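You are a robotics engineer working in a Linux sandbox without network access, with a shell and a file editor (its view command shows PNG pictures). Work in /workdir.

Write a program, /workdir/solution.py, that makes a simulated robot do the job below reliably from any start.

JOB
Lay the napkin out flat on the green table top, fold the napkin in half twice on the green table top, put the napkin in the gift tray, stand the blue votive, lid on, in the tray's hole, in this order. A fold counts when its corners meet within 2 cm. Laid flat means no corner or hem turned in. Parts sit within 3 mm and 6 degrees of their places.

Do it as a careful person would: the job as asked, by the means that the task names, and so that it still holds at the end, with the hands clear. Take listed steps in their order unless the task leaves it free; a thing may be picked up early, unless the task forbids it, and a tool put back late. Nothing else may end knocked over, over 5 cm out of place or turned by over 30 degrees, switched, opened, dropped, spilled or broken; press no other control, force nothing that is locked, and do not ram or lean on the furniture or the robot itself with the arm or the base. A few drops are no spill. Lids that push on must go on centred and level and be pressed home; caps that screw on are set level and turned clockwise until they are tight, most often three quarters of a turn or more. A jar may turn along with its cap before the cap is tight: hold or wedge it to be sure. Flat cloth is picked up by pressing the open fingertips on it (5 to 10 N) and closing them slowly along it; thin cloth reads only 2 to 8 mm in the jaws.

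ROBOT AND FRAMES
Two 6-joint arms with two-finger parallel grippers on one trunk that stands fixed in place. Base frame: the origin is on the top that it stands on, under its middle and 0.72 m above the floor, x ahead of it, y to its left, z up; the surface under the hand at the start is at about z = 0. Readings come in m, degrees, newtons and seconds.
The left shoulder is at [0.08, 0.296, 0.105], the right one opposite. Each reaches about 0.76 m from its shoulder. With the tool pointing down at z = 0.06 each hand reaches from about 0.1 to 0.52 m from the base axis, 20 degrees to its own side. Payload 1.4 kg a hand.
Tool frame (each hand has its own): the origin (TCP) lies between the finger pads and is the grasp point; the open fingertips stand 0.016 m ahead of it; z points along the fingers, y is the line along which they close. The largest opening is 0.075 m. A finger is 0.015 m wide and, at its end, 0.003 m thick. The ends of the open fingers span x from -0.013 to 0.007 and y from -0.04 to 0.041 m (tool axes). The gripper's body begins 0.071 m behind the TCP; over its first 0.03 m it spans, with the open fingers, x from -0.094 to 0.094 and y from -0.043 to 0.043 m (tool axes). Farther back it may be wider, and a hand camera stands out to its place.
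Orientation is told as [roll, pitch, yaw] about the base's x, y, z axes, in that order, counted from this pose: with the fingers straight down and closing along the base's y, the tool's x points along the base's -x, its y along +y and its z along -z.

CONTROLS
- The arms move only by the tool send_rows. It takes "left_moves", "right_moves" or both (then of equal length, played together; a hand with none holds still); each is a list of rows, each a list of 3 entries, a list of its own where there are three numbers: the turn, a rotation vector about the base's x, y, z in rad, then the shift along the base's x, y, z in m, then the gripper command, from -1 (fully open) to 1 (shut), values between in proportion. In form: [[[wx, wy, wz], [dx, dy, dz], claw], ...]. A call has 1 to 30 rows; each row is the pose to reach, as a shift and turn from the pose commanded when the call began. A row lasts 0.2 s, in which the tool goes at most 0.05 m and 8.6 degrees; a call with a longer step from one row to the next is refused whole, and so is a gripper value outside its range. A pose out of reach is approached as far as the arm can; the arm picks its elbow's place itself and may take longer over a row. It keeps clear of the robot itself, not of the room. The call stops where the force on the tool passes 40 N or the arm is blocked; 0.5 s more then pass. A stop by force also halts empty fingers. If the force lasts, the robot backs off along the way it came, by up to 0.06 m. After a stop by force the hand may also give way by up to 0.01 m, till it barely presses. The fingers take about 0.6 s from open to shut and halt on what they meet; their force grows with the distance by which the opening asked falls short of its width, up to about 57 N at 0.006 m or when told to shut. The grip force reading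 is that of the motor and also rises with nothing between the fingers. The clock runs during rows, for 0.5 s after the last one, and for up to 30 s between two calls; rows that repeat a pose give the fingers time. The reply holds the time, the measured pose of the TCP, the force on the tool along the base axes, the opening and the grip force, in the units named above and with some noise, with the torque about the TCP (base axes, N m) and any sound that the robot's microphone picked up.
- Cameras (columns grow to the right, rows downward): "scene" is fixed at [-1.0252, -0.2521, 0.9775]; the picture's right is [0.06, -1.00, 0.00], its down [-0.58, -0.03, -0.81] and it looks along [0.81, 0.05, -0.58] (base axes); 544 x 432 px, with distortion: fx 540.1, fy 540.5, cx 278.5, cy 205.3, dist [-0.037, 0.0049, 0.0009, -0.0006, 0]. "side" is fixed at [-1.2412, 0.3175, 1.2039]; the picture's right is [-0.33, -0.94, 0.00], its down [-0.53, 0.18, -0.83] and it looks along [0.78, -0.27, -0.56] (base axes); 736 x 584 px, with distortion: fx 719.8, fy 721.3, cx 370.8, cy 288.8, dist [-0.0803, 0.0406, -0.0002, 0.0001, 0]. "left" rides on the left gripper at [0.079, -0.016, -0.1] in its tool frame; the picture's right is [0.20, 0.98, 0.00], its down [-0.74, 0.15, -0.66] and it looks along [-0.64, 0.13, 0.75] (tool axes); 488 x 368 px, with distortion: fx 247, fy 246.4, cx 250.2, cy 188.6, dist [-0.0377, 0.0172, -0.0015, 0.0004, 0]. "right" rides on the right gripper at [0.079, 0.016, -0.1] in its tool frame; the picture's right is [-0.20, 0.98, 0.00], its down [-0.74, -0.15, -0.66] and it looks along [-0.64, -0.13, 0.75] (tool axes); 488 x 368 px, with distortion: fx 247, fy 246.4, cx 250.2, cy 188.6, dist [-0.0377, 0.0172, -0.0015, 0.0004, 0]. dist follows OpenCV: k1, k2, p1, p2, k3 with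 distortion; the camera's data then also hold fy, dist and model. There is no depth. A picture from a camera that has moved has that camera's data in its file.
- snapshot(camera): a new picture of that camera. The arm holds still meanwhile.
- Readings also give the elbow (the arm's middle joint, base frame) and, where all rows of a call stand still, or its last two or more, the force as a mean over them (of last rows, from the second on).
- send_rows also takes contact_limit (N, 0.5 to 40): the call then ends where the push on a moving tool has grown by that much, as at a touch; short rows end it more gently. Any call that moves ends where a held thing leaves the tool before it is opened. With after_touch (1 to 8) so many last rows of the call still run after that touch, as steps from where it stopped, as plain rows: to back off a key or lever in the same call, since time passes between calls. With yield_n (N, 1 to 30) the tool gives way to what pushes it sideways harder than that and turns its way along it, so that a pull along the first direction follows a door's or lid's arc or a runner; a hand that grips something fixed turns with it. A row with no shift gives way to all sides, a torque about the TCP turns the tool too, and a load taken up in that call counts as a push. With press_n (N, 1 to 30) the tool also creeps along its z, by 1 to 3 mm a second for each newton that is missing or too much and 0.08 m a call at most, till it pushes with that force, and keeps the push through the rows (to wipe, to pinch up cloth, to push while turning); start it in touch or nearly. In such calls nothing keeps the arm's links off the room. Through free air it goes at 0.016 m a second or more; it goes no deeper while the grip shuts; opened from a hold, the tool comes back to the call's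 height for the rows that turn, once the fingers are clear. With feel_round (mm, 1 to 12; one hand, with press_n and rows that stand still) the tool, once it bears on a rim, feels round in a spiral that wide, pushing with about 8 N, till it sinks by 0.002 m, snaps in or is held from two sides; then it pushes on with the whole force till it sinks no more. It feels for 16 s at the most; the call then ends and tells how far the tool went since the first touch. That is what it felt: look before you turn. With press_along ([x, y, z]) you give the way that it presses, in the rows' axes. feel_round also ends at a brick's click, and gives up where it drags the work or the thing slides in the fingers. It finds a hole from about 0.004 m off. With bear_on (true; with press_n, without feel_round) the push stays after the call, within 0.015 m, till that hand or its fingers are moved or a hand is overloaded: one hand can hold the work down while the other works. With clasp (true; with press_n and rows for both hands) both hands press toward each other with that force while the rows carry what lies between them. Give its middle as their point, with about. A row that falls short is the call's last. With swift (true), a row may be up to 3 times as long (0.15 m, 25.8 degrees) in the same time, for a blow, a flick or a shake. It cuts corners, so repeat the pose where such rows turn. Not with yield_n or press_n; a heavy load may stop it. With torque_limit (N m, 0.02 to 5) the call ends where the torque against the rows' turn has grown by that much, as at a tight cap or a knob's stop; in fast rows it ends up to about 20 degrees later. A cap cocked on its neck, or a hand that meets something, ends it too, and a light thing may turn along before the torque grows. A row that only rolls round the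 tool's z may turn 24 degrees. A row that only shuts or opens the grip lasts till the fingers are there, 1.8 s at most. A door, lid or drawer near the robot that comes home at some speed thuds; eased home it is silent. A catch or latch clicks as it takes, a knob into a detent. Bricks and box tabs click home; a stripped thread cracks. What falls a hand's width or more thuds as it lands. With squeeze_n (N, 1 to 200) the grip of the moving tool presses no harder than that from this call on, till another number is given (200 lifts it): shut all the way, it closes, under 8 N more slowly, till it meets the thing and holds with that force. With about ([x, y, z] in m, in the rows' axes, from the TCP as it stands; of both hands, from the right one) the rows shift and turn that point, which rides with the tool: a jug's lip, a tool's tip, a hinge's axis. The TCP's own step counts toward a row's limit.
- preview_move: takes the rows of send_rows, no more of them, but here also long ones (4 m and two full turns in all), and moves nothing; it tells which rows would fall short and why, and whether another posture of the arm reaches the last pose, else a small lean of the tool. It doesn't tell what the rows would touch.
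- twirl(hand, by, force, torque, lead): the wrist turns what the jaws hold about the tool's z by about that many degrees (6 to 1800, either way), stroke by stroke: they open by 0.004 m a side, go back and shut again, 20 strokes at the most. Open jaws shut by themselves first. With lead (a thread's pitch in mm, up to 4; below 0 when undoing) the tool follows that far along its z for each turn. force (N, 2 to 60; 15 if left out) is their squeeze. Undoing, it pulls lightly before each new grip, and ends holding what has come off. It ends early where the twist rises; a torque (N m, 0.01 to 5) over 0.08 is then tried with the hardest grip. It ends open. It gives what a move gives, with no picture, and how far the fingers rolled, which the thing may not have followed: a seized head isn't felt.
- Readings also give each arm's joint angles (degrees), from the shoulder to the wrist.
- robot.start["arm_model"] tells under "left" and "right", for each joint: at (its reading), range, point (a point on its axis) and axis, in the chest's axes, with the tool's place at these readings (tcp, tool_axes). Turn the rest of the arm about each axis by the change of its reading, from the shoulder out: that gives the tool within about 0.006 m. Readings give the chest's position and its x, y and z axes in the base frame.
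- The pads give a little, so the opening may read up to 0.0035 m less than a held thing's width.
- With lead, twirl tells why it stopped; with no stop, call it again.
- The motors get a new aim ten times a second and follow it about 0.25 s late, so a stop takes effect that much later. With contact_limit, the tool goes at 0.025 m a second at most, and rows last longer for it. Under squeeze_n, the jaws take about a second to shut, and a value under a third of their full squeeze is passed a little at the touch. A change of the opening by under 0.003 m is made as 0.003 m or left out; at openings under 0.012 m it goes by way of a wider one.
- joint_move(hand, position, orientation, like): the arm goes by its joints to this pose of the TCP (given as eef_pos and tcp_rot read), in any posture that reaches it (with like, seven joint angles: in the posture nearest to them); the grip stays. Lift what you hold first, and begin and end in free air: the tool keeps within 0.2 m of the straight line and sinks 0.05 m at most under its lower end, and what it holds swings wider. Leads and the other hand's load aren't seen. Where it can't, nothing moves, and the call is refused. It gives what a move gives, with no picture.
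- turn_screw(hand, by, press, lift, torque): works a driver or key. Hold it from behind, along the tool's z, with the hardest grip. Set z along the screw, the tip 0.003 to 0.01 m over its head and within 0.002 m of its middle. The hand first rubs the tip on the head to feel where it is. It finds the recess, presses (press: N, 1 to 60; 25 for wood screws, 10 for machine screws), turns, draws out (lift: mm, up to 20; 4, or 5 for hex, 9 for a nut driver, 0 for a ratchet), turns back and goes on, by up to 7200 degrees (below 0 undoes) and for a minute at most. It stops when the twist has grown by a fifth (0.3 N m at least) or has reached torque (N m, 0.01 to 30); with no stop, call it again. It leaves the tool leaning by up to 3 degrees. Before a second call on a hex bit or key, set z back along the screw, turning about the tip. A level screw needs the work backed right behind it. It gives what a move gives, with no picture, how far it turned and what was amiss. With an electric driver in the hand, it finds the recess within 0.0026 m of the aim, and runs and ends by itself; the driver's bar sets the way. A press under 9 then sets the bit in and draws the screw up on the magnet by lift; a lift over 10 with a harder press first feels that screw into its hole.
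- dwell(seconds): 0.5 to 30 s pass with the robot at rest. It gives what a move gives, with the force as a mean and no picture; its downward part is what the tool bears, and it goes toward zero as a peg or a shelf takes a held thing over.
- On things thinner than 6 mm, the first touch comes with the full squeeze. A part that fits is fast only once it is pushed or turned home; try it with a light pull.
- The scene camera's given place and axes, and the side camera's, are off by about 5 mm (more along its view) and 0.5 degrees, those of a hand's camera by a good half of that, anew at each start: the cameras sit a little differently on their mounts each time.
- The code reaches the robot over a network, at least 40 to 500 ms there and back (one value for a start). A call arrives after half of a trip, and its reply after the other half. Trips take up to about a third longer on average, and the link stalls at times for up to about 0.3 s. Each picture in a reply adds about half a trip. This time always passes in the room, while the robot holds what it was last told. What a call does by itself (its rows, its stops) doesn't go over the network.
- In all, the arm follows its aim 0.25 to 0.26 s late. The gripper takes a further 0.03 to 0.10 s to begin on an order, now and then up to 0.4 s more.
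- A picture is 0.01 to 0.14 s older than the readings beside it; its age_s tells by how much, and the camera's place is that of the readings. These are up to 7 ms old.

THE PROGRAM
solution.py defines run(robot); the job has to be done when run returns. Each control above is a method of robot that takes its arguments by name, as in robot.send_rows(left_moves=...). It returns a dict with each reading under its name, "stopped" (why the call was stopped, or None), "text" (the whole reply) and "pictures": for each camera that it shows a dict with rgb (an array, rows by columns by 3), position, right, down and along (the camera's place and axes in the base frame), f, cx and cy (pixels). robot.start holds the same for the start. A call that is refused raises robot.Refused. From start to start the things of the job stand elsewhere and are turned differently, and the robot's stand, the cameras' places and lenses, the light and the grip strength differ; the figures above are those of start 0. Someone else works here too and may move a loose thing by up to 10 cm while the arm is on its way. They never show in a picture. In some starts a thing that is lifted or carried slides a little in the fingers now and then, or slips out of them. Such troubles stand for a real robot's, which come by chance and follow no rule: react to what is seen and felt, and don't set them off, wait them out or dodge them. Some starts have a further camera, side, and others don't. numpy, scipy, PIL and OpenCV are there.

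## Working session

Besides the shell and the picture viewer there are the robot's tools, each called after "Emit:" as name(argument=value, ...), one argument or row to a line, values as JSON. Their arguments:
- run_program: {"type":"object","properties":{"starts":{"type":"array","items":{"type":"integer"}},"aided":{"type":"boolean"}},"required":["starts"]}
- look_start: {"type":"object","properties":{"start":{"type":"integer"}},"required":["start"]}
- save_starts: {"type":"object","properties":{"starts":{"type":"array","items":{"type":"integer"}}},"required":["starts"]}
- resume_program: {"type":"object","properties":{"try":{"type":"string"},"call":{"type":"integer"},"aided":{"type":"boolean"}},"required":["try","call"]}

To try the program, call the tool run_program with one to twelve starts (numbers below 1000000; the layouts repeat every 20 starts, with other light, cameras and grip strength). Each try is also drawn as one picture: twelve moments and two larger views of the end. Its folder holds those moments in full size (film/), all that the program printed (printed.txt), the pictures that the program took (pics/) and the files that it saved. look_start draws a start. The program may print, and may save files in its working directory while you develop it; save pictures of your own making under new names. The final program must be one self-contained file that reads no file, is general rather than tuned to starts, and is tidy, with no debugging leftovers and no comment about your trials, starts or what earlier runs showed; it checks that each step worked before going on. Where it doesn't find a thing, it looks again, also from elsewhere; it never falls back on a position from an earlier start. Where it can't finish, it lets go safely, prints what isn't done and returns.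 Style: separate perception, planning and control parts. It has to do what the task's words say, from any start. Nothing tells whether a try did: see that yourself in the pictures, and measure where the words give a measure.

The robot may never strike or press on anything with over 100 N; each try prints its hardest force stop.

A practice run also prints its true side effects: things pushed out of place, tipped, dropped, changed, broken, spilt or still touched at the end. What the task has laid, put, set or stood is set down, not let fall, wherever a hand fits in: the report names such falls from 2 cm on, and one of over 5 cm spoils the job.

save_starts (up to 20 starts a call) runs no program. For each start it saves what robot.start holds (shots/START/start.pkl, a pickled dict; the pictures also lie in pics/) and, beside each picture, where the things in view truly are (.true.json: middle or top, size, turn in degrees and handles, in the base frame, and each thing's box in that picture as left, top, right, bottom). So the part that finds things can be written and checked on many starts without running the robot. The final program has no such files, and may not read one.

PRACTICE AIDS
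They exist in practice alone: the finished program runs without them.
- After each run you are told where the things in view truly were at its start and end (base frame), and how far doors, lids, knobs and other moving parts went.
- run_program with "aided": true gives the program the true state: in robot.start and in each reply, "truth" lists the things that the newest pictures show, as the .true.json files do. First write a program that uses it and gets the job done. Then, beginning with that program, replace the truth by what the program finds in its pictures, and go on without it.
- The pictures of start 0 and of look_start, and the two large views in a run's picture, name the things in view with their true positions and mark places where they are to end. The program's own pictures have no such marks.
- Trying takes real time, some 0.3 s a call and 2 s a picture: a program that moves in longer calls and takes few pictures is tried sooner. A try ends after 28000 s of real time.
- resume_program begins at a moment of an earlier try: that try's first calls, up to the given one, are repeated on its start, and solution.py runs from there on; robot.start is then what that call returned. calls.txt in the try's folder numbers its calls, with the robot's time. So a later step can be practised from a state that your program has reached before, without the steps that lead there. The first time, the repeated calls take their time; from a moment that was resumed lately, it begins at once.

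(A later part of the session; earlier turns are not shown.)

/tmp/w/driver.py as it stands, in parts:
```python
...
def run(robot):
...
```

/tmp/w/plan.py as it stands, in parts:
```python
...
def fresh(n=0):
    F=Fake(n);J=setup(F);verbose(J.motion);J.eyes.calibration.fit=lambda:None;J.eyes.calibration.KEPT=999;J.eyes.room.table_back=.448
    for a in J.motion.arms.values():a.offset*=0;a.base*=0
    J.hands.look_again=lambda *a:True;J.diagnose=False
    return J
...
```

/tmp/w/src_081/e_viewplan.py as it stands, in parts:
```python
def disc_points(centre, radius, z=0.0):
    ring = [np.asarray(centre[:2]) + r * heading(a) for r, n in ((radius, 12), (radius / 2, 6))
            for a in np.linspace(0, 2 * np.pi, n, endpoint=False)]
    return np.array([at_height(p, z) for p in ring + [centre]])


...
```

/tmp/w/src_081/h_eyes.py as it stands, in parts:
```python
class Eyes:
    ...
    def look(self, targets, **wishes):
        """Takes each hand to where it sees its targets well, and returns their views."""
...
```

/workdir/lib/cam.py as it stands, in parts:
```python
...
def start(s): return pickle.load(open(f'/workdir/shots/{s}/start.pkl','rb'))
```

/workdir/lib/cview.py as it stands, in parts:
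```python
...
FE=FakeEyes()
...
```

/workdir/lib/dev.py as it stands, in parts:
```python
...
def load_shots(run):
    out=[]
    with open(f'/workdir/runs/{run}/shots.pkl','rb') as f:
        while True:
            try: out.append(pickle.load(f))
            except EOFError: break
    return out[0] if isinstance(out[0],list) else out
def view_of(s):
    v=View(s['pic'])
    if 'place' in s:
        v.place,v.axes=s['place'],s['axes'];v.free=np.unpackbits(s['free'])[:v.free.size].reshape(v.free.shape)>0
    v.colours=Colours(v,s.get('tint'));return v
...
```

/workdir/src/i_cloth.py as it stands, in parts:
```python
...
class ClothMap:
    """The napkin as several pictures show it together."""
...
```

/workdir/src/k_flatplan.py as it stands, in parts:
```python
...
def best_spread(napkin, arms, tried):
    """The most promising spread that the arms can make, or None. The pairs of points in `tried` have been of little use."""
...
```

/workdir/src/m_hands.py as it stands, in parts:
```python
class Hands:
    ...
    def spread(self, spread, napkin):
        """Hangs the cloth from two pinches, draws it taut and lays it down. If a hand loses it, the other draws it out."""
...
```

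View /workdir/view/a.png

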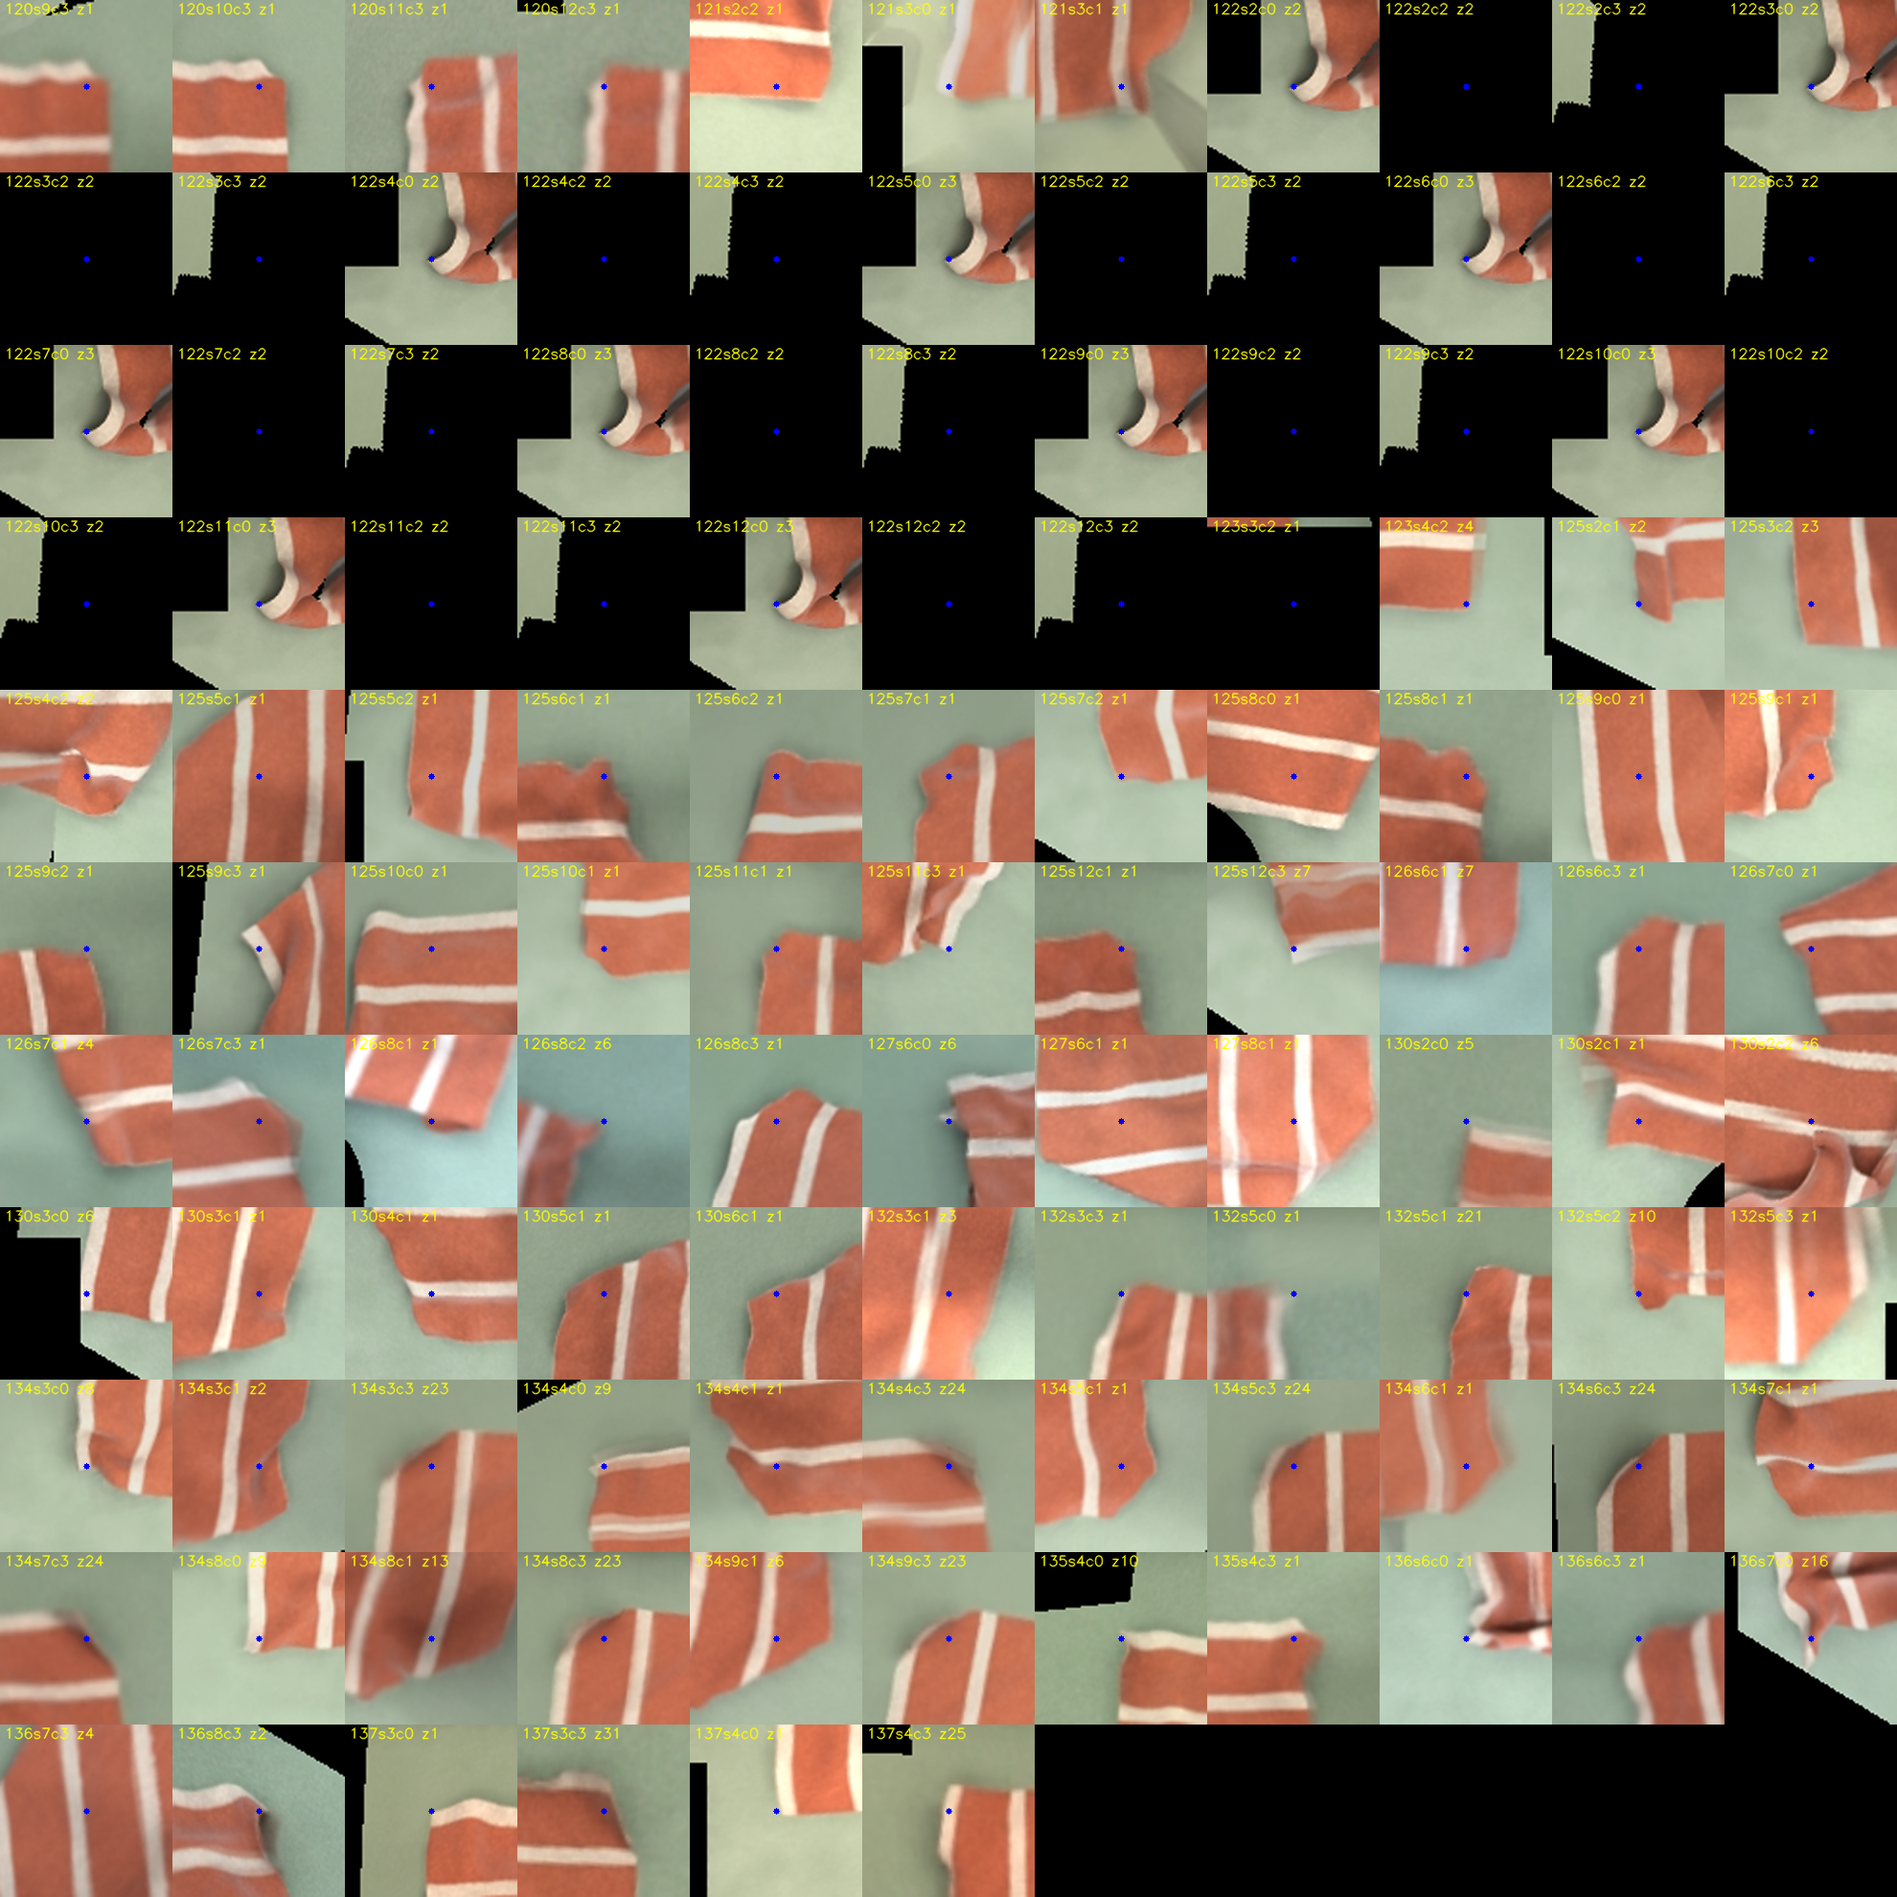

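```bash
cd /workdir; cat /tmp/w/plan.py | head -30; cat lib/fake.py; cat src/h_eyes.py src/e_viewplan.py; awk '{t=$2; if (t-p>9) print $0, t-p; p=t}' runs/083_start126/calls.txt | head -30
```

```text
"""plans on saved surveys, played on the kinematic fake"""
import sys;sys.path.insert(0,'/workdir/lib')
import os;os.chdir('/tmp/w')
from x import *
from fake import *
from cview import FE
def fresh(n=0):
    F=Fake(n);J=setup(F);verbose(J.motion);J.eyes.calibration.fit=lambda:None;J.eyes.calibration.KEPT=999;J.eyes.room.table_back=.448
    for a in J.motion.arms.values():a.offset*=0;a.base*=0
    J.hands.look_again=lambda *a:True;J.diagnose=False
    return J
def maps(run):
    S=load_shots(run);tags=[]
    for s in S:
        if s['tag'] not in tags and s['tag'][:1]=='s' and s['tag'][1:].isdigit():tags.append(s['tag'])
    for t in tags:
        M=ClothMap([.2,0],.4,FE.open_table)
        for s in S:
            if s['tag']==t and s['cam']!='scene':M.add(view_of(s))
        yield t,M
if __name__=='__main__':
    open('log.txt','w')
    for run in sys.argv[1:]:
        for t,M in maps(run):
            J=fresh();t0=time.time();sp=best_spread(M,J.motion.arms,[]);log('==',run,t,'area %.2f'%(M.area/SIDE**2),'plan %.1fs'%(time.time()-t0))
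            if sp:J.hands.spread(sp,M)
            else:log('none')
    print(''.join(l for l in open('log.txt') if 'OK' not in l))
"""kinematic stand-in for the robot: checks rows and returns saved pictures"""
from dev import *
class Fake:
    class Refused(Exception):pass
    def __init__(s,n=0):
        s.start=pickle.load(open(f'/workdir/shots/{n}/start.pkl','rb'));s.m=Motion(s,MODEL);s.r=slim(s.start);s.q={h:s.m.read_joints(h) for h in HANDS};s.worst=1
        s.cams={h:HandCamera(View(s.start['pictures'][h]),*s.m.arms[h].chain.pose(s.q[h])) for h in HANDS}
        for a in s.m.arms.values():a.room=Room(3,[])if 0 else Room(3,[np.array([5,5.])])
    def send_rows(s,left_moves=None,right_moves=None,**o):
        for h,rows in(('left',left_moves),('right',right_moves)):
            if not rows:continue
            a=s.m.arms[h];p0,r0=a.chain.pose(s.q[h]);pp,pr=p0,r0;assert len(rows)<=30
            for w,d,c in rows:
                p,r=p0+d,turn(w)@r0;k=3 if o.get('swift') else 1;assert np.linalg.norm(p-pp)<.05*k and np.linalg.norm(turn_vector(r@pr.T))<R(8.6)*k;pp,pr=p,r
                for _ in range(8):
                    pos,ax,pts,sp,_b=a.chain.state(s.q[h]);J=np.vstack([np.cross(sp,pos-pts).T,sp.T]);s.q[h]=s.q[h]+np.linalg.lstsq(J,np.r_[p-pos,turn_vector(r@ax.T)],rcond=1e-3)[0]
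                if 'contact_limit' in o and a.tip(s.q[h])[0][2]<.003:break
            s.r[h+'_eef_pos']=list(a.chain.pose(s.q[h])[0]);s.r[h+'_joint angles']=list(np.insert(np.degrees(s.q[h]),2,0));s.r[h+'_opening']=max((1-c)/2*.075,.0015)
        s.r['clock']=round(s.r['clock']+.2*len(left_moves or right_moves)+.7,1);s.r['text']='';s.r['stopped']='touch' if 'contact_limit' in o else None
        return dict(s.r)
    def snapshot(s,camera):
        p=dict(s.start['pictures'][camera])
        if camera in HANDS:
            pos,ax=s.m.arms[camera].chain.pose(s.q[camera]);c=s.cams[camera];p['position']=pos+ax@c.place;p['right'],p['down'],p['along']=c.axes@ax.T
            v=View(p);u=np.dstack(np.meshgrid(np.arange(488.),np.arange(368.)));P=v.on_level(u.reshape(-1,2)).reshape(368,488,3)
            img=np.zeros((368,488,3),np.uint8)+np.uint8([150,140,135]);img[(P[...,0]>-.052)&(P[...,0]<.446)&(P[...,1]>-1.005)&(P[...,1]<.366)]=[140,158,138]
            cen,ang=s.napkin;Q=(P[...,:2]-cen)@np.array([heading(ang),heading(ang+np.pi/2)]).T+.15;ins=np.all((Q>0)&(Q<.3),-1)
            img[ins]=[200,105,80];img[ins&(Q[...,0]%.0375<.0094)]=[225,205,190];p['rgb']=cv2.GaussianBlur(img,(0,0),.8)
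        return dict(pictures={camera:p})
    napkin=(np.array([.207,0]),.0)
def verbose(m):
    old=m.go
    def go(goals,speed=.18,least_rows=1,**o):
        P,miss=m.plan(goals,speed,least_rows)
        if miss>.004:
            print('MISS',round(miss,3))
            for i in range(0,len(next(iter(P.values()))) if miss>.012 else 0,3):
                print('  ',*[f"{h[0]} {m.arms[h].tip(P[h][i][0])[0]} {np.degrees(P[h][i][0]).round()} {m.arms[h].clearance(P[h][i][0],m.arms[OTHER[h]].balls(P[OTHER[h]][i][0]) if OTHER[h] in P else m.balls(OTHER[h])):.3f}" for h in P])
        return old(goals,speed,least_rows,**o)
    m.go=go
class Eyes:
    """Takes pictures and hands them on with true camera poses, colours and the robot masked out."""

    def __init__(self, motion, start):
        self.motion = motion
        self.tints = {}
        self.scene = self._prepare("scene", start["pictures"]["scene"])
        extent = table_extent(self.scene, self.scene.colours)
        self.room = Room(extent[1] - 0.02, [arm.chain.foot for arm in motion.arms.values()])
        self.cameras = {}
        for hand, arm in motion.arms.items():
            arm.room = self.room
            self.cameras[hand] = HandCamera(View(start["pictures"][hand]), *arm.chain.pose(motion.read_joints(hand)))
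        self.calibration = Calibration(motion.arms, self.cameras, extent)
        for hand in HANDS:
            self._prepare(hand, start["pictures"][hand])

    def _prepare(self, camera, picture):
        view, motion = View(picture), self.motion
        if camera in HANDS:
            opening = float(motion.reading(camera, "opening"))
            view.free = self.cameras[camera].free_pixels(opening)
        view.colours = Colours(view, self.tints.get(camera, self.tints.get("scene")))
        self.tints[camera] = view.colours.tint
        if camera in HANDS:
            q = self.calibration.joints_of(camera, motion.read_joints(camera), view)
            self.calibration.add_picture(camera, q, opening, view, view.colours)
            if len(self.calibration.sightings) > 2:
                self.room.table_back = self.calibration.extent[1]
        for hand, arm in motion.arms.items():
            seen = arm.chain.ball_link < (3 if hand == camera else 6)
            view.cover_balls(arm.chain.state(motion.joints(hand), arm.base)[4][seen], arm.chain.ball_radius[seen])
        return view

    def picture(self, camera):
        return self._prepare(camera, self.motion.robot.snapshot(camera=camera)["pictures"][camera])

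    def look(self, targets, **wishes):
        """Takes each hand to where it sees its targets well, and returns their views."""
        motion = self.motion
        postures = {h: motion.aimed_joints(h) for h in HANDS}
        for hand, points in targets.items():
            neighbour = motion.arms[OTHER[hand]].balls(postures[OTHER[hand]])
            postures[hand] = best_lookout(motion.arms[hand], self.cameras[hand], points, motion.joints(hand), neighbour, **wishes)
        motion.travel({h: postures[h] for h in targets}, FULL_OPENING)
        return [self.picture(h) for h in targets]

    def open_table(self, points, eye):
        """Which points lie on the table, and are not hidden from `eye` by the mast or the arms' feet."""
        x, y = points[..., 0], points[..., 1]
        x0, x1, y0, y1 = self.calibration.extent
        free = (x > x0 + 0.005) & (x < x1 - 0.005) & (y > y0 + 0.005) & (y < y1 - 0.005)
        for arm in self.motion.arms.values():
            free &= (np.abs(x - arm.chain.foot[0]) > 0.039) | (np.abs(y - arm.chain.foot[1]) > 0.104)
        for z in (0.0, 0.02, 0.04):
            shadow = eye[:2] * z / (z - eye[2])
            free &= np.hypot(x - shadow[0], y - shadow[1]) > (Room.MAST_FOOT_RADIUS + 0.003) * eye[2] / (eye[2] - z)
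        return free
def disc_points(centre, radius, z=0.0):
    ring = [np.asarray(centre[:2]) + r * heading(a) for r, n in ((radius, 12), (radius / 2, 6))
            for a in np.linspace(0, 2 * np.pi, n, endpoint=False)]
    return np.array([at_height(p, z) for p in ring + [centre]])


def best_lookout(arm, camera, targets, q_now, neighbour, lowest=0.10, sharp=900.0):
    """Joint angles from which the hand's camera sees most of `targets`, large and from above.
    `neighbour` holds the other arm's balls, which may also block the sight;
    `sharp` is the resolution in pixels a metre beyond which nothing is gained."""
    chain, view = arm.chain, camera.model
    free = camera.free_pixels(FULL_OPENING, margin=9).astype(np.uint8)
    free[[0, -1]], free[:, [0, -1]] = 0, 0
    room = cv2.distanceTransform(free, cv2.DIST_L2, 3) - cv2.distanceTransform(1 - free, cv2.DIST_L2, 3)
    mount_place, mount_axes = camera.mount()

    def worth(q):
        position, axes = chain.pose(q)
        position = position + arm.base
        place = position + axes @ mount_place
        sight = targets - place[:, None]
        pixels = view.pixels(sight @ axes @ mount_axes.T)
        index = np.clip(np.rint(pixels).astype(int), 0, view.size - 1)
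        inside = room[index[..., 1], index[..., 0]] - np.abs(pixels - index).sum(-1)
        distance = np.linalg.norm(sight, axis=2)
        steep = np.clip(-sight[..., 2] / distance, 0, 1)
        quality = np.minimum(view.lens[0, 0] * steep / distance / sharp, 1.0) ** 0.6 * steep
        reach = np.einsum("nbk,ntk->nbt", neighbour - place[:, None], sight / distance[..., None])
        aside = np.sum((neighbour - place[:, None]) ** 2, -1)[..., None] - reach ** 2
        blocked = np.any((aside < chain.ball_radius[:, None] ** 2) & (reach > 0) & (reach < distance[:, None]), axis=1)
        value = np.mean(quality * ~blocked * np.clip(inside / 14, 0, 1) + 0.001 * np.minimum(inside, 0).clip(-200), 1)
        low = np.minimum((position + axes @ TIP)[:, 2] - 0.04 * np.abs(axes[:, 2, 1]), place[:, 2] - 0.03)
        tight = np.maximum.reduce([0.015 - arm.clearance(q, neighbour), lowest - low,
                                   0.1 * (axes[:, 2, 2] + 0.45), np.zeros(len(q))])
        return value - 20 * tight - 0.02 * np.abs(q - q_now).max(1)

    random = np.random.default_rng(0)
    low, high = arm.limits()
    low, high = low + 0.03, high - 0.03
    middle = arm.guess(targets.mean(0)) + np.radians([0, -10, -15, 0, 0, 0])
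    pool = np.clip(middle + random.normal(size=(2500, 6)) * np.radians([30, 25, 25, 20, 25, 70]), low, high)
    for spread in (14, 9, 6, 4, 2.5, 1.5):
        best = pool[np.argsort(-worth(pool))[:16]]
        scatter = random.normal(size=(480, 6)) * np.radians(spread) * [0.7, 0.7, 0.7, 1, 1, 2]
        pool = np.vstack([best, np.clip(np.repeat(best, 30, 0) + scatter, low, high)])
    return pool[np.argmax(worth(pool))]
47 139.3 s send_rows 31.2
52 195.0 s send_rows 33.7
71 252.3 s send_rows 10.6
90 309.7 s send_rows 10.6
106 360.6 s send_rows 10.7
123 414.3 s send_rows 9.3
```

```bash
cd /workdir; sed -n 40,60p runs/083_start126/calls.txt | tr '\n' ';'; echo; sed -n '/SURVEY s2/,/SURVEY s3/p' runs/083_start126/log.txt | cut -c1-260; cat > /tmp/w/mem.py <<'EOF'
import sys,resource,tracemalloc;sys.path.insert(0,'/tmp/w')
from plan import *
rss=lambda:resource.getrusage(resource.RUSAGE_SELF).ru_maxrss//1024
print('import',rss());S=[s for s in load_shots('083_start129') if s['tag']=='s1' and s['cam']!='scene'];print('shots',rss())
def step(n,f):
    tracemalloc.start();t=time.process_time();r=f();print(n,'peak MB',tracemalloc.get_traced_memory()[1]>>20,'kept',tracemalloc.get_traced_memory()[0]>>20,'cpu %.1f'%(time.process_time()-t),'rss',rss());tracemalloc.stop();return r
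J=step('fresh',fresh);M=ClothMap([.2,0],.4,FE.open_table)
step('map',lambda:[M.add(view_of(s)) for s in S]);step('corners',M.corners)
sp=step('spread',lambda:best_spread(M,J.motion.arms,[]));step('look',lambda:J.eyes.look({h:disc_points([.2,0],.17) for h in HANDS}))
step('do',lambda:J.hands.spread(sp,M))
EOF
python /tmp/w/mem.py; cat src/b_kin.py | sed -n 95,253p
```

```text
40 94.6 s send_rows;41 95.0 s snapshot;42 95.9 s snapshot;43 98.1 s send_rows;44 99.8 s send_rows;45 103.1 s send_rows;46 108.1 s send_rows;47 139.3 s send_rows;48 143.3 s send_rows;49 151.2 s send_rows;50 157.2 s send_rows;51 161.3 s send_rows;52 195.0 s send_rows;53 195.8 s snapshot;54 196.4 s snapshot;55 201.0 s send_rows;56 201.3 s snapshot;57 209.9 s send_rows;58 210.9 s snapshot;59 211.5 s snapshot;60 213.7 s send_rows;
SURVEY s2 t86 #38 views 3 area 0.86 [238, 294, 311, 324] 0.82 0.55O0:1 0.47O1:- 0.42W1:0
    true [[345, 86, 13], [53, 165, 1], [112, -117, 4], [256, -185, 7]] [303, 288, 159, 285] 405
SPREAD CC promise 1.23 whole 1 trail 1 cost 4.99 [[347, 84], [49, 166]] askew [-15, 30]
   down l miss [-0.9, -0.7, -0.1] lead [1, 0] tilt -0.1
   down r miss [0.1, 2.9, 0.9] lead [0, 0] tilt -0.1
   pinch l t103 #45 [314, 80] lean 16 yaw -121 tip [313, 91, 1] 0.0018 tilt 0.5 OK
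   pinch r t103 #45 [65, 139] lean -45 yaw 110 tip [66, 154, 11] 0.0014 tilt -1.1 OK
   stretch False [-10, 244, 10] [1.2, -1.2, 0.1] [-1.0, 2.2, -0.1]
SURVEY s3 t201 #56 views 3 area 0.71 [271, 228, 288, 278] 0.69 0.93W1:0 0.54W0:- 0.23O0:- 0.13O1:1 0.08O0:2
import 84
shots 95
fresh peak MB 34 kept 10 cpu 0.3 rss 124
map peak MB 158 kept 89 cpu 0.5 rss 268
corners peak MB 2 kept 0 cpu 0.0 rss 268
spread peak MB 41 kept 0 cpu 0.3 rss 268
look peak MB 93 kept 11 cpu 1.1 rss 308
do peak MB 0 kept 0 cpu 3.9 rss 308
        self.chain = Chain(model, chest)
        self.offset, self.base = np.zeros(6), np.zeros(3)
        self.room = None

    def limits(self):
        """The joints' ranges, less the postures that are stretched out or folded back."""
        low = np.maximum(self.chain.low + self.LIMIT_MARGIN, np.radians([-180, -42, 32, -180, 15, -180]))
        high = np.minimum(self.chain.high - self.LIMIT_MARGIN, np.radians([180, 180, 165, 180, 165, 180]))
        return low + self.offset, high + self.offset

    def read_pose(self, q):
        return self.chain.pose(q - self.offset)

    def tip(self, q):
        position, axes = self.chain.pose(q)
        return position + self.base + axes @ TIP, axes

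    def balls(self, q):
        """The balls' centres as the motors read them."""
        return self.chain.state(q - self.offset)[4]

    def facing(self, xy):
        """The yaw at which the hand faces away from its own foot."""
        return bearing(np.asarray(xy[:2]) - self.chain.foot)

    def off_foot(self, point):
        """The nearest point at that height that is not too close to the arm's own foot."""
        outreach = max(np.linalg.norm(point[:2] - self.chain.foot), self.OFF_FOOT)
        return at_height(self.chain.foot + outreach * heading(self.facing(point)), point[2])

    def easy_axes(self, point, yaw):
        """Tool axes at that yaw, leant away from the foot as far as the wrist needs at that place."""
        outward, outreach = heading(self.facing(point)), np.linalg.norm(point[:2] - self.chain.foot)
        lean = outward * np.clip(2.6 * (point[2] - 0.14) + 2.4 * max(outreach - 0.36, 0.0), 0.0, 1.3)
        lean[0] = max(lean[0], min(5.0 * (point[0] - self.room.table_back + 0.21), 1.0))
        return tool_axes(yaw, lean)

    def guess(self, point):
        return np.r_[self.chain.sense * self.facing(point), np.radians([15.0, 95.0, 70.0, 90.0, 0.0])]

    def _gaps(self, q, true_balls, neighbour):
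        """For the balls from the forearm on: room left to each obstacle, and the way out."""
        chain, balls = self.chain, self.balls(q)
        moving, upper = chain.ball_link >= 2, chain.ball_link == 1
        centres, radii = balls[..., moving, :], chain.ball_radius[moving, None]
        gaps, away = self.room.gaps(true_balls[..., moving, :], centres)
        gaps[..., chain.ball_finger[moving], 0] = 1.0        # the fingers may touch the table
        own_reach = np.where(chain.ball_link[moving, None] == 5, chain.ball_radius[upper] + self.OWN_MARGIN, -1.0)
        obstacles = [(balls[..., None, upper, :], own_reach)]
        if neighbour is not None:
            obstacles.append((neighbour[..., None, :, :], chain.ball_radius + self.NEIGHBOUR_MARGIN))
        for others, reach in obstacles:
            apart = centres[..., None, :] - others
            length = np.linalg.norm(apart, axis=-1)
            gaps = np.concatenate([gaps, length - reach], -1)
            away = np.concatenate([away, apart / length[..., None]], -2)
        return gaps - radii, away

    def clearance(self, q, neighbour):
        """The least room that each posture leaves; `neighbour` holds the other arm's balls."""
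        _, _, points, _, balls = self.chain.state(q, self.base)
        facing = self.chain.sense * q[..., 0]
        outreach = (points[..., 5, :2] - self.chain.foot) * np.stack([np.cos(facing), np.sin(facing)], -1)
        return np.minimum(self._gaps(q, balls, neighbour)[0].min((-1, -2)), outreach.sum(-1) - 0.06)

    def room_beside(self, q, neighbour):
        """The room between this arm's links and the other arm's balls."""
        apart = np.linalg.norm(self.balls(q)[..., None, :] - neighbour[..., None, :, :], axis=-1)
        return (apart - self.chain.ball_radius[:, None] - self.chain.ball_radius).min((-1, -2))

    def reach(self, point, axes):
        """Joint angles for a stack of tool axes with the fingertips at `point` (one, or a stack), and which of them do it."""
        low, high = self.limits()
        q = np.tile(self.guess(np.reshape(point, (-1, 3)).mean(0)), (len(axes), 1))
        q[:, 5] = wrap(q[0, 0] - self.chain.sense * np.arctan2(-axes[:, 0, 1], axes[:, 1, 1]))
        for _ in range(14):
            q = np.clip(q, low, high)
            position, tool, points, spins, _ = self.chain.state(q, self.base)
            tip = position + tool @ TIP
            error = np.c_[point - tip, 0.2 * turn_vector(axes @ np.swapaxes(tool, 1, 2))]
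            slopes = np.concatenate([np.cross(spins, tip[:, None] - points), 0.2 * spins], -1)
            step = np.linalg.solve(slopes @ np.swapaxes(slopes, 1, 2) + 1e-5 * np.eye(6), slopes @ error[..., None])[..., 0]
            q = q + step * np.minimum(1.0, 0.5 / (np.abs(step).max(1, keepdims=True) + 1e-12))
        return np.clip(q, low, high), np.linalg.norm(error, axis=1) < 0.001

    def follow(self, point, wanted, q, neighbour, stiff=1.0):
        """Joint angles near q that put the fingertips at `point`, with the tool as near to `wanted` as
        limits and obstacles allow. Returns them with the miss in metres."""
        chain, (low, high) = self.chain, self.limits()
        moving, weight = np.nonzero(chain.ball_link >= 2)[0], 0.006 * stiff

        def linearise(q):
            position, axes, points, spins, balls = chain.state(q, self.base)
            tip = position + axes @ TIP
            gaps, away = self._gaps(q, balls, neighbour)
            near = np.nonzero(gaps < 0.03)
            ball = moving[near[0]]
            pushes = np.sum(np.cross(spins, balls[ball, None] - points) * away[near][:, None], -1)
            pushes *= np.arange(6) <= chain.ball_link[ball, None]
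            error = np.r_[point - tip, weight * turn_vector(wanted @ axes.T)]
            slopes = np.vstack([np.cross(spins, tip - points).T, weight * spins.T])
            gaps = np.r_[0.5 * gaps[near], 3 * (q - low), 3 * (high - q)]
            pushes = np.vstack([0.5 * pushes, 3 * np.eye(6), -3 * np.eye(6)])
            return error @ error + np.sum(np.minimum(gaps, 0) ** 2), error, slopes, gaps, pushes

        damping, state = 2e-6, linearise(q)
        for _ in range(40):
            cost, error, slopes, gaps, pushes = state
            active = gaps < 0
            for _ in range(6):
                J = np.vstack([slopes, pushes[active]])
                step = np.linalg.solve(J.T @ J + damping * np.eye(6), J.T @ np.r_[error, -gaps[active]])
                before, active = active, gaps + pushes @ step < 0
                if np.array_equal(before, active):
                    break
            size = np.abs(step).max()
            step *= min(1.0, 0.15 / (size + 1e-12))
            trial = linearise(q + step)
            if trial[0] < cost:
                q, state, damping = q + step, trial, max(damping / 3, 2e-6)
            else:
                damping *= 8
            if size < 5e-4:
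                break
        return q, float(np.linalg.norm(state[1][:3]) - 2 * min(state[3].min(), 0.0))

    def route(self, start, goal, neighbour, floor, berth):
        """Postures through which straight moves of the joints lead to `goal`, clear of everything, with the
        fingers above `floor` and the other arm `berth` away; None if none are found."""
        def room(q):
            tip, axes = self.tip(q)
            return np.stack([self.clearance(q, None), self.room_beside(q, neighbour) - berth,
                             tip[..., 2] - 0.04 * np.abs(axes[..., 2, 1]) - floor], -1)

        def clear(a, b, samples):
            share = np.linspace(0, 1, samples + 2)[1:-1, None, None]
            allowed = np.minimum(room(a), 0) * (1 - share) + np.minimum(room(b), 0) * share - 0.003
            return np.all(room(a + (b - a) * share) > allowed, axis=(0, 2))

        def length(a, b):
            return np.linalg.norm((b - a) * [1.3, 1.0, 1.0, 0.8, 0.8, 0.6], axis=-1)

        if clear(start[None], goal[None], 30)[0]:
            return [goal]
        random = np.random.default_rng(0)
        for spread in (0.25, 0.45, 0.8):
            vias = start + (goal - start) * random.uniform(0, 1, (400, 1)) + random.normal(0, spread, (400, 6))
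            vias = np.clip(vias, *self.limits())
            vias = vias[room(vias).min(1) > 0.005]
            vias = vias[np.argsort(length(start, vias) + length(vias, goal))][:150]
            if not len(vias):
                continue
            first, last = vias[clear(start[None], vias, 12)], vias[clear(vias, goal[None], 12)]
            pairs = sorted(((a, b) for a in first[:15] for b in last[:15]),
                           key=lambda p: length(start, p[0]) + length(*p) + length(p[1], goal))
            for a, b in pairs[:60]:
                if clear(np.array([start, a, b]), np.array([a, b, goal]), 30).all():
                    return [a, b, goal]
        return None
```

```bash
cd /workdir; cat > /tmp/w/prof.py <<'EOF'
import sys,cProfile,pstats;sys.path.insert(0,'/tmp/w')
from plan import *
S=[s for s in load_shots('083_start126') if s['tag']=='s2' and s['cam']!='scene'];J=fresh();M=ClothMap([.2,0],.4,FE.open_table)
for s in S:M.add(view_of(s))
sp=best_spread(M,J.motion.arms,[]);t=time.process_time();w=time.time()
cProfile.run('J.hands.spread(sp,M)','/tmp/w/p.out');print(time.process_time()-t,time.time()-w,J.clock())
pstats.Stats('/tmp/w/p.out').sort_stats('cumtime').print_stats(14)
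EOF
python /tmp/w/prof.py | cut -c1-150 | tail -32; sed -n 1,94p src/b_kin.py; cat src/d_camera.py | sed -n 1,55p; env | grep -i thread
```

```text
1.783735988 1.7839856147766113 t28 #9
Sat Dec 26 01:24:39 2026    /tmp/w/p.out

         1440406 function calls (1440384 primitive calls) in 1.782 seconds

   Ordered by: cumulative time
   List reduced from 273 to 14 due to restriction <14>

   ncalls  tottime  percall  cumtime  percall filename:lineno(function)
        1    0.000    0.000    1.782    1.782 {built-in method builtins.exec}
        1    0.000    0.000    1.782    1.782 <string>:1(<module>)
     21/1    0.000    0.000    1.782    1.782 /workdir/lib/exp.py:17(g)
        1    0.000    0.000    1.782    1.782 /workdir/src/m_hands.py:126(spread)
        6    0.000    0.000    1.267    0.211 /workdir/lib/fake.py:33(go)
        4    0.000    0.000    1.175    0.294 /workdir/src/m_hands.py:19(through)
       14    0.005    0.000    1.115    0.080 /workdir/src/c_motion.py:56(plan)
      380    0.036    0.000    1.015    0.003 /workdir/src/b_kin.py:180(follow)
     1712    0.074    0.000    0.909    0.001 /workdir/src/b_kin.py:186(linearise)
        1    0.000    0.000    0.835    0.835 /workdir/src/m_hands.py:151(lay_down)
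        6    0.000    0.000    0.747    0.124 /workdir/src/c_motion.py:155(go)
        1    0.000    0.000    0.491    0.491 /workdir/src/m_hands.py:69(pinch)
        9    0.001    0.000    0.427    0.047 /workdir/src/c_motion.py:114(play)
     1745    0.087    0.000    0.419    0.000 /workdir/src/b_kin.py:135(_gaps)


class Chain:
    """Kinematics of one arm, and the balls that stand for its links. Joint angles may be stacks."""

    # centre (tool frame) and radius: fingers, their rails, the gripper's body and the camera
    HAND_BALLS = np.array([
        [0.002, 0.024, -0.022, 0.022], [0.002, -0.024, -0.022, 0.022],
        [-0.022, 0.042, -0.055, 0.027], [-0.022, -0.042, -0.055, 0.027],
        [-0.078, 0.041, -0.064, 0.019], [-0.078, -0.041, -0.064, 0.019],
        [-0.054, 0.000, -0.093, 0.039], [0.080, 0.0, -0.106, 0.027], [0.030, 0.0, -0.115, 0.017]])

    def __init__(self, model, chest):
        self.rest = np.radians(np.array(model["at"])[JOINTS])
        limits = np.radians(np.array(model["range"])[JOINTS])
        self.low, self.high = limits[:, 0], limits[:, 1]
        self.points = np.array(model["point"])[JOINTS] + chest
        axes = np.array(model["axis"])[JOINTS]
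        self.axes = axes / np.linalg.norm(axes, axis=1, keepdims=True)
        self.skew = np.array([np.cross(np.eye(3), a) for a in self.axes])
        self.skew2 = self.skew @ self.skew
        self.tcp = np.array(model["tcp"]) + chest
        u, _, vt = np.linalg.svd(np.array(model["tool_axes"]).T)
        self.tool = u @ vt
        self.foot = self.points[0][:2]
        self.sense = np.sign(self.axes[0, 2])        # the two arms count their turns in opposite ways
        shoulder, elbow, wrist, motor, roll = self.points[1:]
        outward = unit(self.axes[4] * (self.axes[4] @ (motor - roll)))
        balls = [(shoulder + (elbow - shoulder) * s, 0.042, 1) for s in (0.25, 0.45, 0.7)]
        balls += [(elbow, 0.055, 1)] + [(elbow + (wrist - elbow) * s, 0.045, 2) for s in (0.35, 0.7)]
        balls += [(wrist, 0.05, 2), (motor + 0.025 * outward, 0.041, 3), (roll, 0.038, 4)]
        balls += [(self.tcp + self.tool @ b[:3], b[3], 5) for b in self.HAND_BALLS]
        self.ball_centre, self.ball_radius, self.ball_link = (np.array(column) for column in zip(*balls))
        self.ball_finger = np.isin(np.arange(len(balls)), len(balls) - len(self.HAND_BALLS) + np.arange(2))

    def frames(self, q):
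        """The turn and shift of each link from where it is at the model's readings."""
        change = (q - self.rest)[..., None, None]
        spins = np.eye(3) + np.sin(change) * self.skew + (1 - np.cos(change)) * self.skew2
        slides = self.points[:, :, None] - spins @ self.points[:, :, None]
        turns, shifts = spins.copy(), slides.copy()
        for i in range(1, 6):
            shifts[..., i, :, :] = shifts[..., i - 1, :, :] + turns[..., i - 1, :, :] @ slides[..., i, :, :]
            turns[..., i, :, :] = turns[..., i - 1, :, :] @ spins[..., i, :, :]
        return turns, shifts[..., 0]

    def pose(self, q):
        turns, shifts = self.frames(q)
        return turns[..., 5, :, :] @ self.tcp + shifts[..., 5, :], turns[..., 5, :, :] @ self.tool

    def state(self, q, base=0.0):
        """TCP, tool axes, a point and the direction of each joint's axis, and the balls' centres."""
        turns, shifts = self.frames(q)
        shifts = shifts + base
        points = (turns @ self.points[:, :, None])[..., 0] + shifts
        axes = (turns @ self.axes[:, :, None])[..., 0]
        balls = (turns[..., self.ball_link, :, :] @ self.ball_centre[:, :, None])[..., 0] + shifts[..., self.ball_link, :]
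        hand = turns[..., 5, :, :]
        return hand @ self.tcp + shifts[..., 5, :], hand @ self.tool, points, axes, balls


class Room:
    """What the links must keep off: the table, the wall with its sill, the mast and the arms' feet."""

    SILL_DEPTH, WALL_GAP = 0.058, 0.012
    MAST_FOOT_RADIUS = 0.05

    def __init__(self, table_back, feet):
        self.table_back = table_back
        posts = [([0.014, 0.0, 0.03], [-0.19, 0.0, 0.56], 0.03), (np.zeros(3), UP * 0.008, self.MAST_FOOT_RADIUS)]
        posts += [(at_height(f, 0.0), at_height(f, 0.1), 0.06) for f in feet]
        self.roots, self.tops, self.radii = (np.array(column, float) for column in zip(*posts))
        self.margins = np.r_[0.003, 0.008, [0.016] * len(posts)]

    def gaps(self, centres, read_centres):
        """Room left between each centre and each obstacle, and the direction that leads away from it.
        The robot keeps off its own parts by where its motors read the centres to be."""
        span, offset = self.tops - self.roots, read_centres[..., None, :] - self.roots
        offset = offset - span * np.clip(np.sum(offset * span, -1) / np.sum(span * span, -1), 0, 1)[..., None]
        length = np.linalg.norm(offset, axis=-1)
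        rise = np.clip((centres[..., 2] - 0.075) / 0.07, 0, 1)        # under the sill there is room up to the wall
        depth = self.WALL_GAP + (self.SILL_DEPTH - self.WALL_GAP) * rise * rise * (3 - 2 * rise)
        slope = (self.SILL_DEPTH - self.WALL_GAP) * 6 * rise * (1 - rise) / 0.07
        planes = np.stack([centres[..., 2], self.table_back - depth - centres[..., 0]], -1)
        normals = np.stack([np.broadcast_to(UP, centres.shape), [-1.0, 0.0, 0.0] - slope[..., None] * UP], -2)
        return (np.concatenate([planes, length - self.radii], -1) - self.margins,
                np.concatenate([normals, offset / length[..., None]], -2))


class Arm:
    """One arm in true joint angles: the motors' readings plus the calibrated offsets."""

    LIMIT_MARGIN = np.radians([2.0, 2.0, 2.0, 4.5, 2.0, 2.0])
    OWN_MARGIN, NEIGHBOUR_MARGIN, OFF_FOOT = 0.016, 0.012, 0.158

    def __init__(self, model, chest):
class View:
    """A picture with its camera's place, axes (rows: right, down, along) and lens."""

    def __init__(self, picture):
        self.rgb = picture["rgb"]
        self.place = np.array(picture["position"], float)
        u, _, vt = np.linalg.svd(np.array([picture["right"], picture["down"], picture["along"]], float))
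        self.axes = u @ vt
        self.lens = np.array([[picture["f"], 0, picture["cx"]],
                              [0, picture.get("fy", picture["f"]), picture["cy"]], [0, 0, 1.0]])
        self.dist = np.array(picture.get("dist", np.zeros(5)), float)
        self.size = np.array(self.rgb.shape[1::-1])
        self.free = np.ones(self.rgb.shape[:2], bool)    # pixels that no part of the robot covers

    def pixels(self, local):
        """Pixels of points given in the camera's axes; far outside the picture for those out of view."""
        depth = np.maximum(local[..., 2], 1e-4)
        x, y = local[..., 0] / depth, local[..., 1] / depth
        r2 = np.minimum(x * x + y * y, 2.5)
        k1, k2, p1, p2, k3 = self.dist
        grow = 1 + r2 * (k1 + r2 * (k2 + r2 * k3))
        xc, yc = np.clip(x, -2, 2), np.clip(y, -2, 2)
        u = x * grow + 2 * p1 * xc * yc + p2 * (r2 + 2 * xc * xc)
        v = y * grow + p1 * (r2 + 2 * yc * yc) + 2 * p2 * xc * yc
        return np.clip(np.stack([u, v], -1) * self.lens[[0, 1], [0, 1]] + self.lens[:2, 2], -4000, 4000)

    def project(self, points):
        return self.pixels((np.asarray(points, float) - self.place) @ self.axes.T)

    def rays(self, pixels):
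        flat = cv2.undistortPoints(np.asarray(pixels, float).reshape(-1, 1, 2), self.lens, self.dist)[:, 0]
        return np.c_[flat, np.ones(len(flat))] @ self.axes

    def on_level(self, pixels, z=0.0):
        rays = self.rays(pixels)
        return self.place + rays * ((z - self.place[2]) / np.minimum(rays[:, 2], -1e-3))[:, None]

    def shows(self, pixels, border=2):
        inside = np.all((pixels >= border) & (pixels <= self.size - 1 - border), axis=-1)
        index = np.clip(np.rint(pixels).astype(int), 0, self.size - 1)
        return inside & self.free[index[..., 1], index[..., 0]]

    def cover_balls(self, centres, radii):
        covered = np.zeros(self.free.shape, np.uint8)
        ring = np.array([heading(a) for a in np.linspace(0, 2 * np.pi, 12, endpoint=False)])
        for centre, radius in zip(centres, radii):
            local = self.axes @ (centre - self.place)
            if local[2] > 0.03:
                across = unit(np.cross(local, [0.0, 1.0, 0.0]))
                outline = local + 1.1 * radius * ring @ np.array([across, unit(np.cross(local, across))])
                cv2.fillConvexPoly(covered, cv2.convexHull(self.pixels(outline).astype(np.int32)), 1)
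        self.free &= covered == 0


class HandCamera:
```

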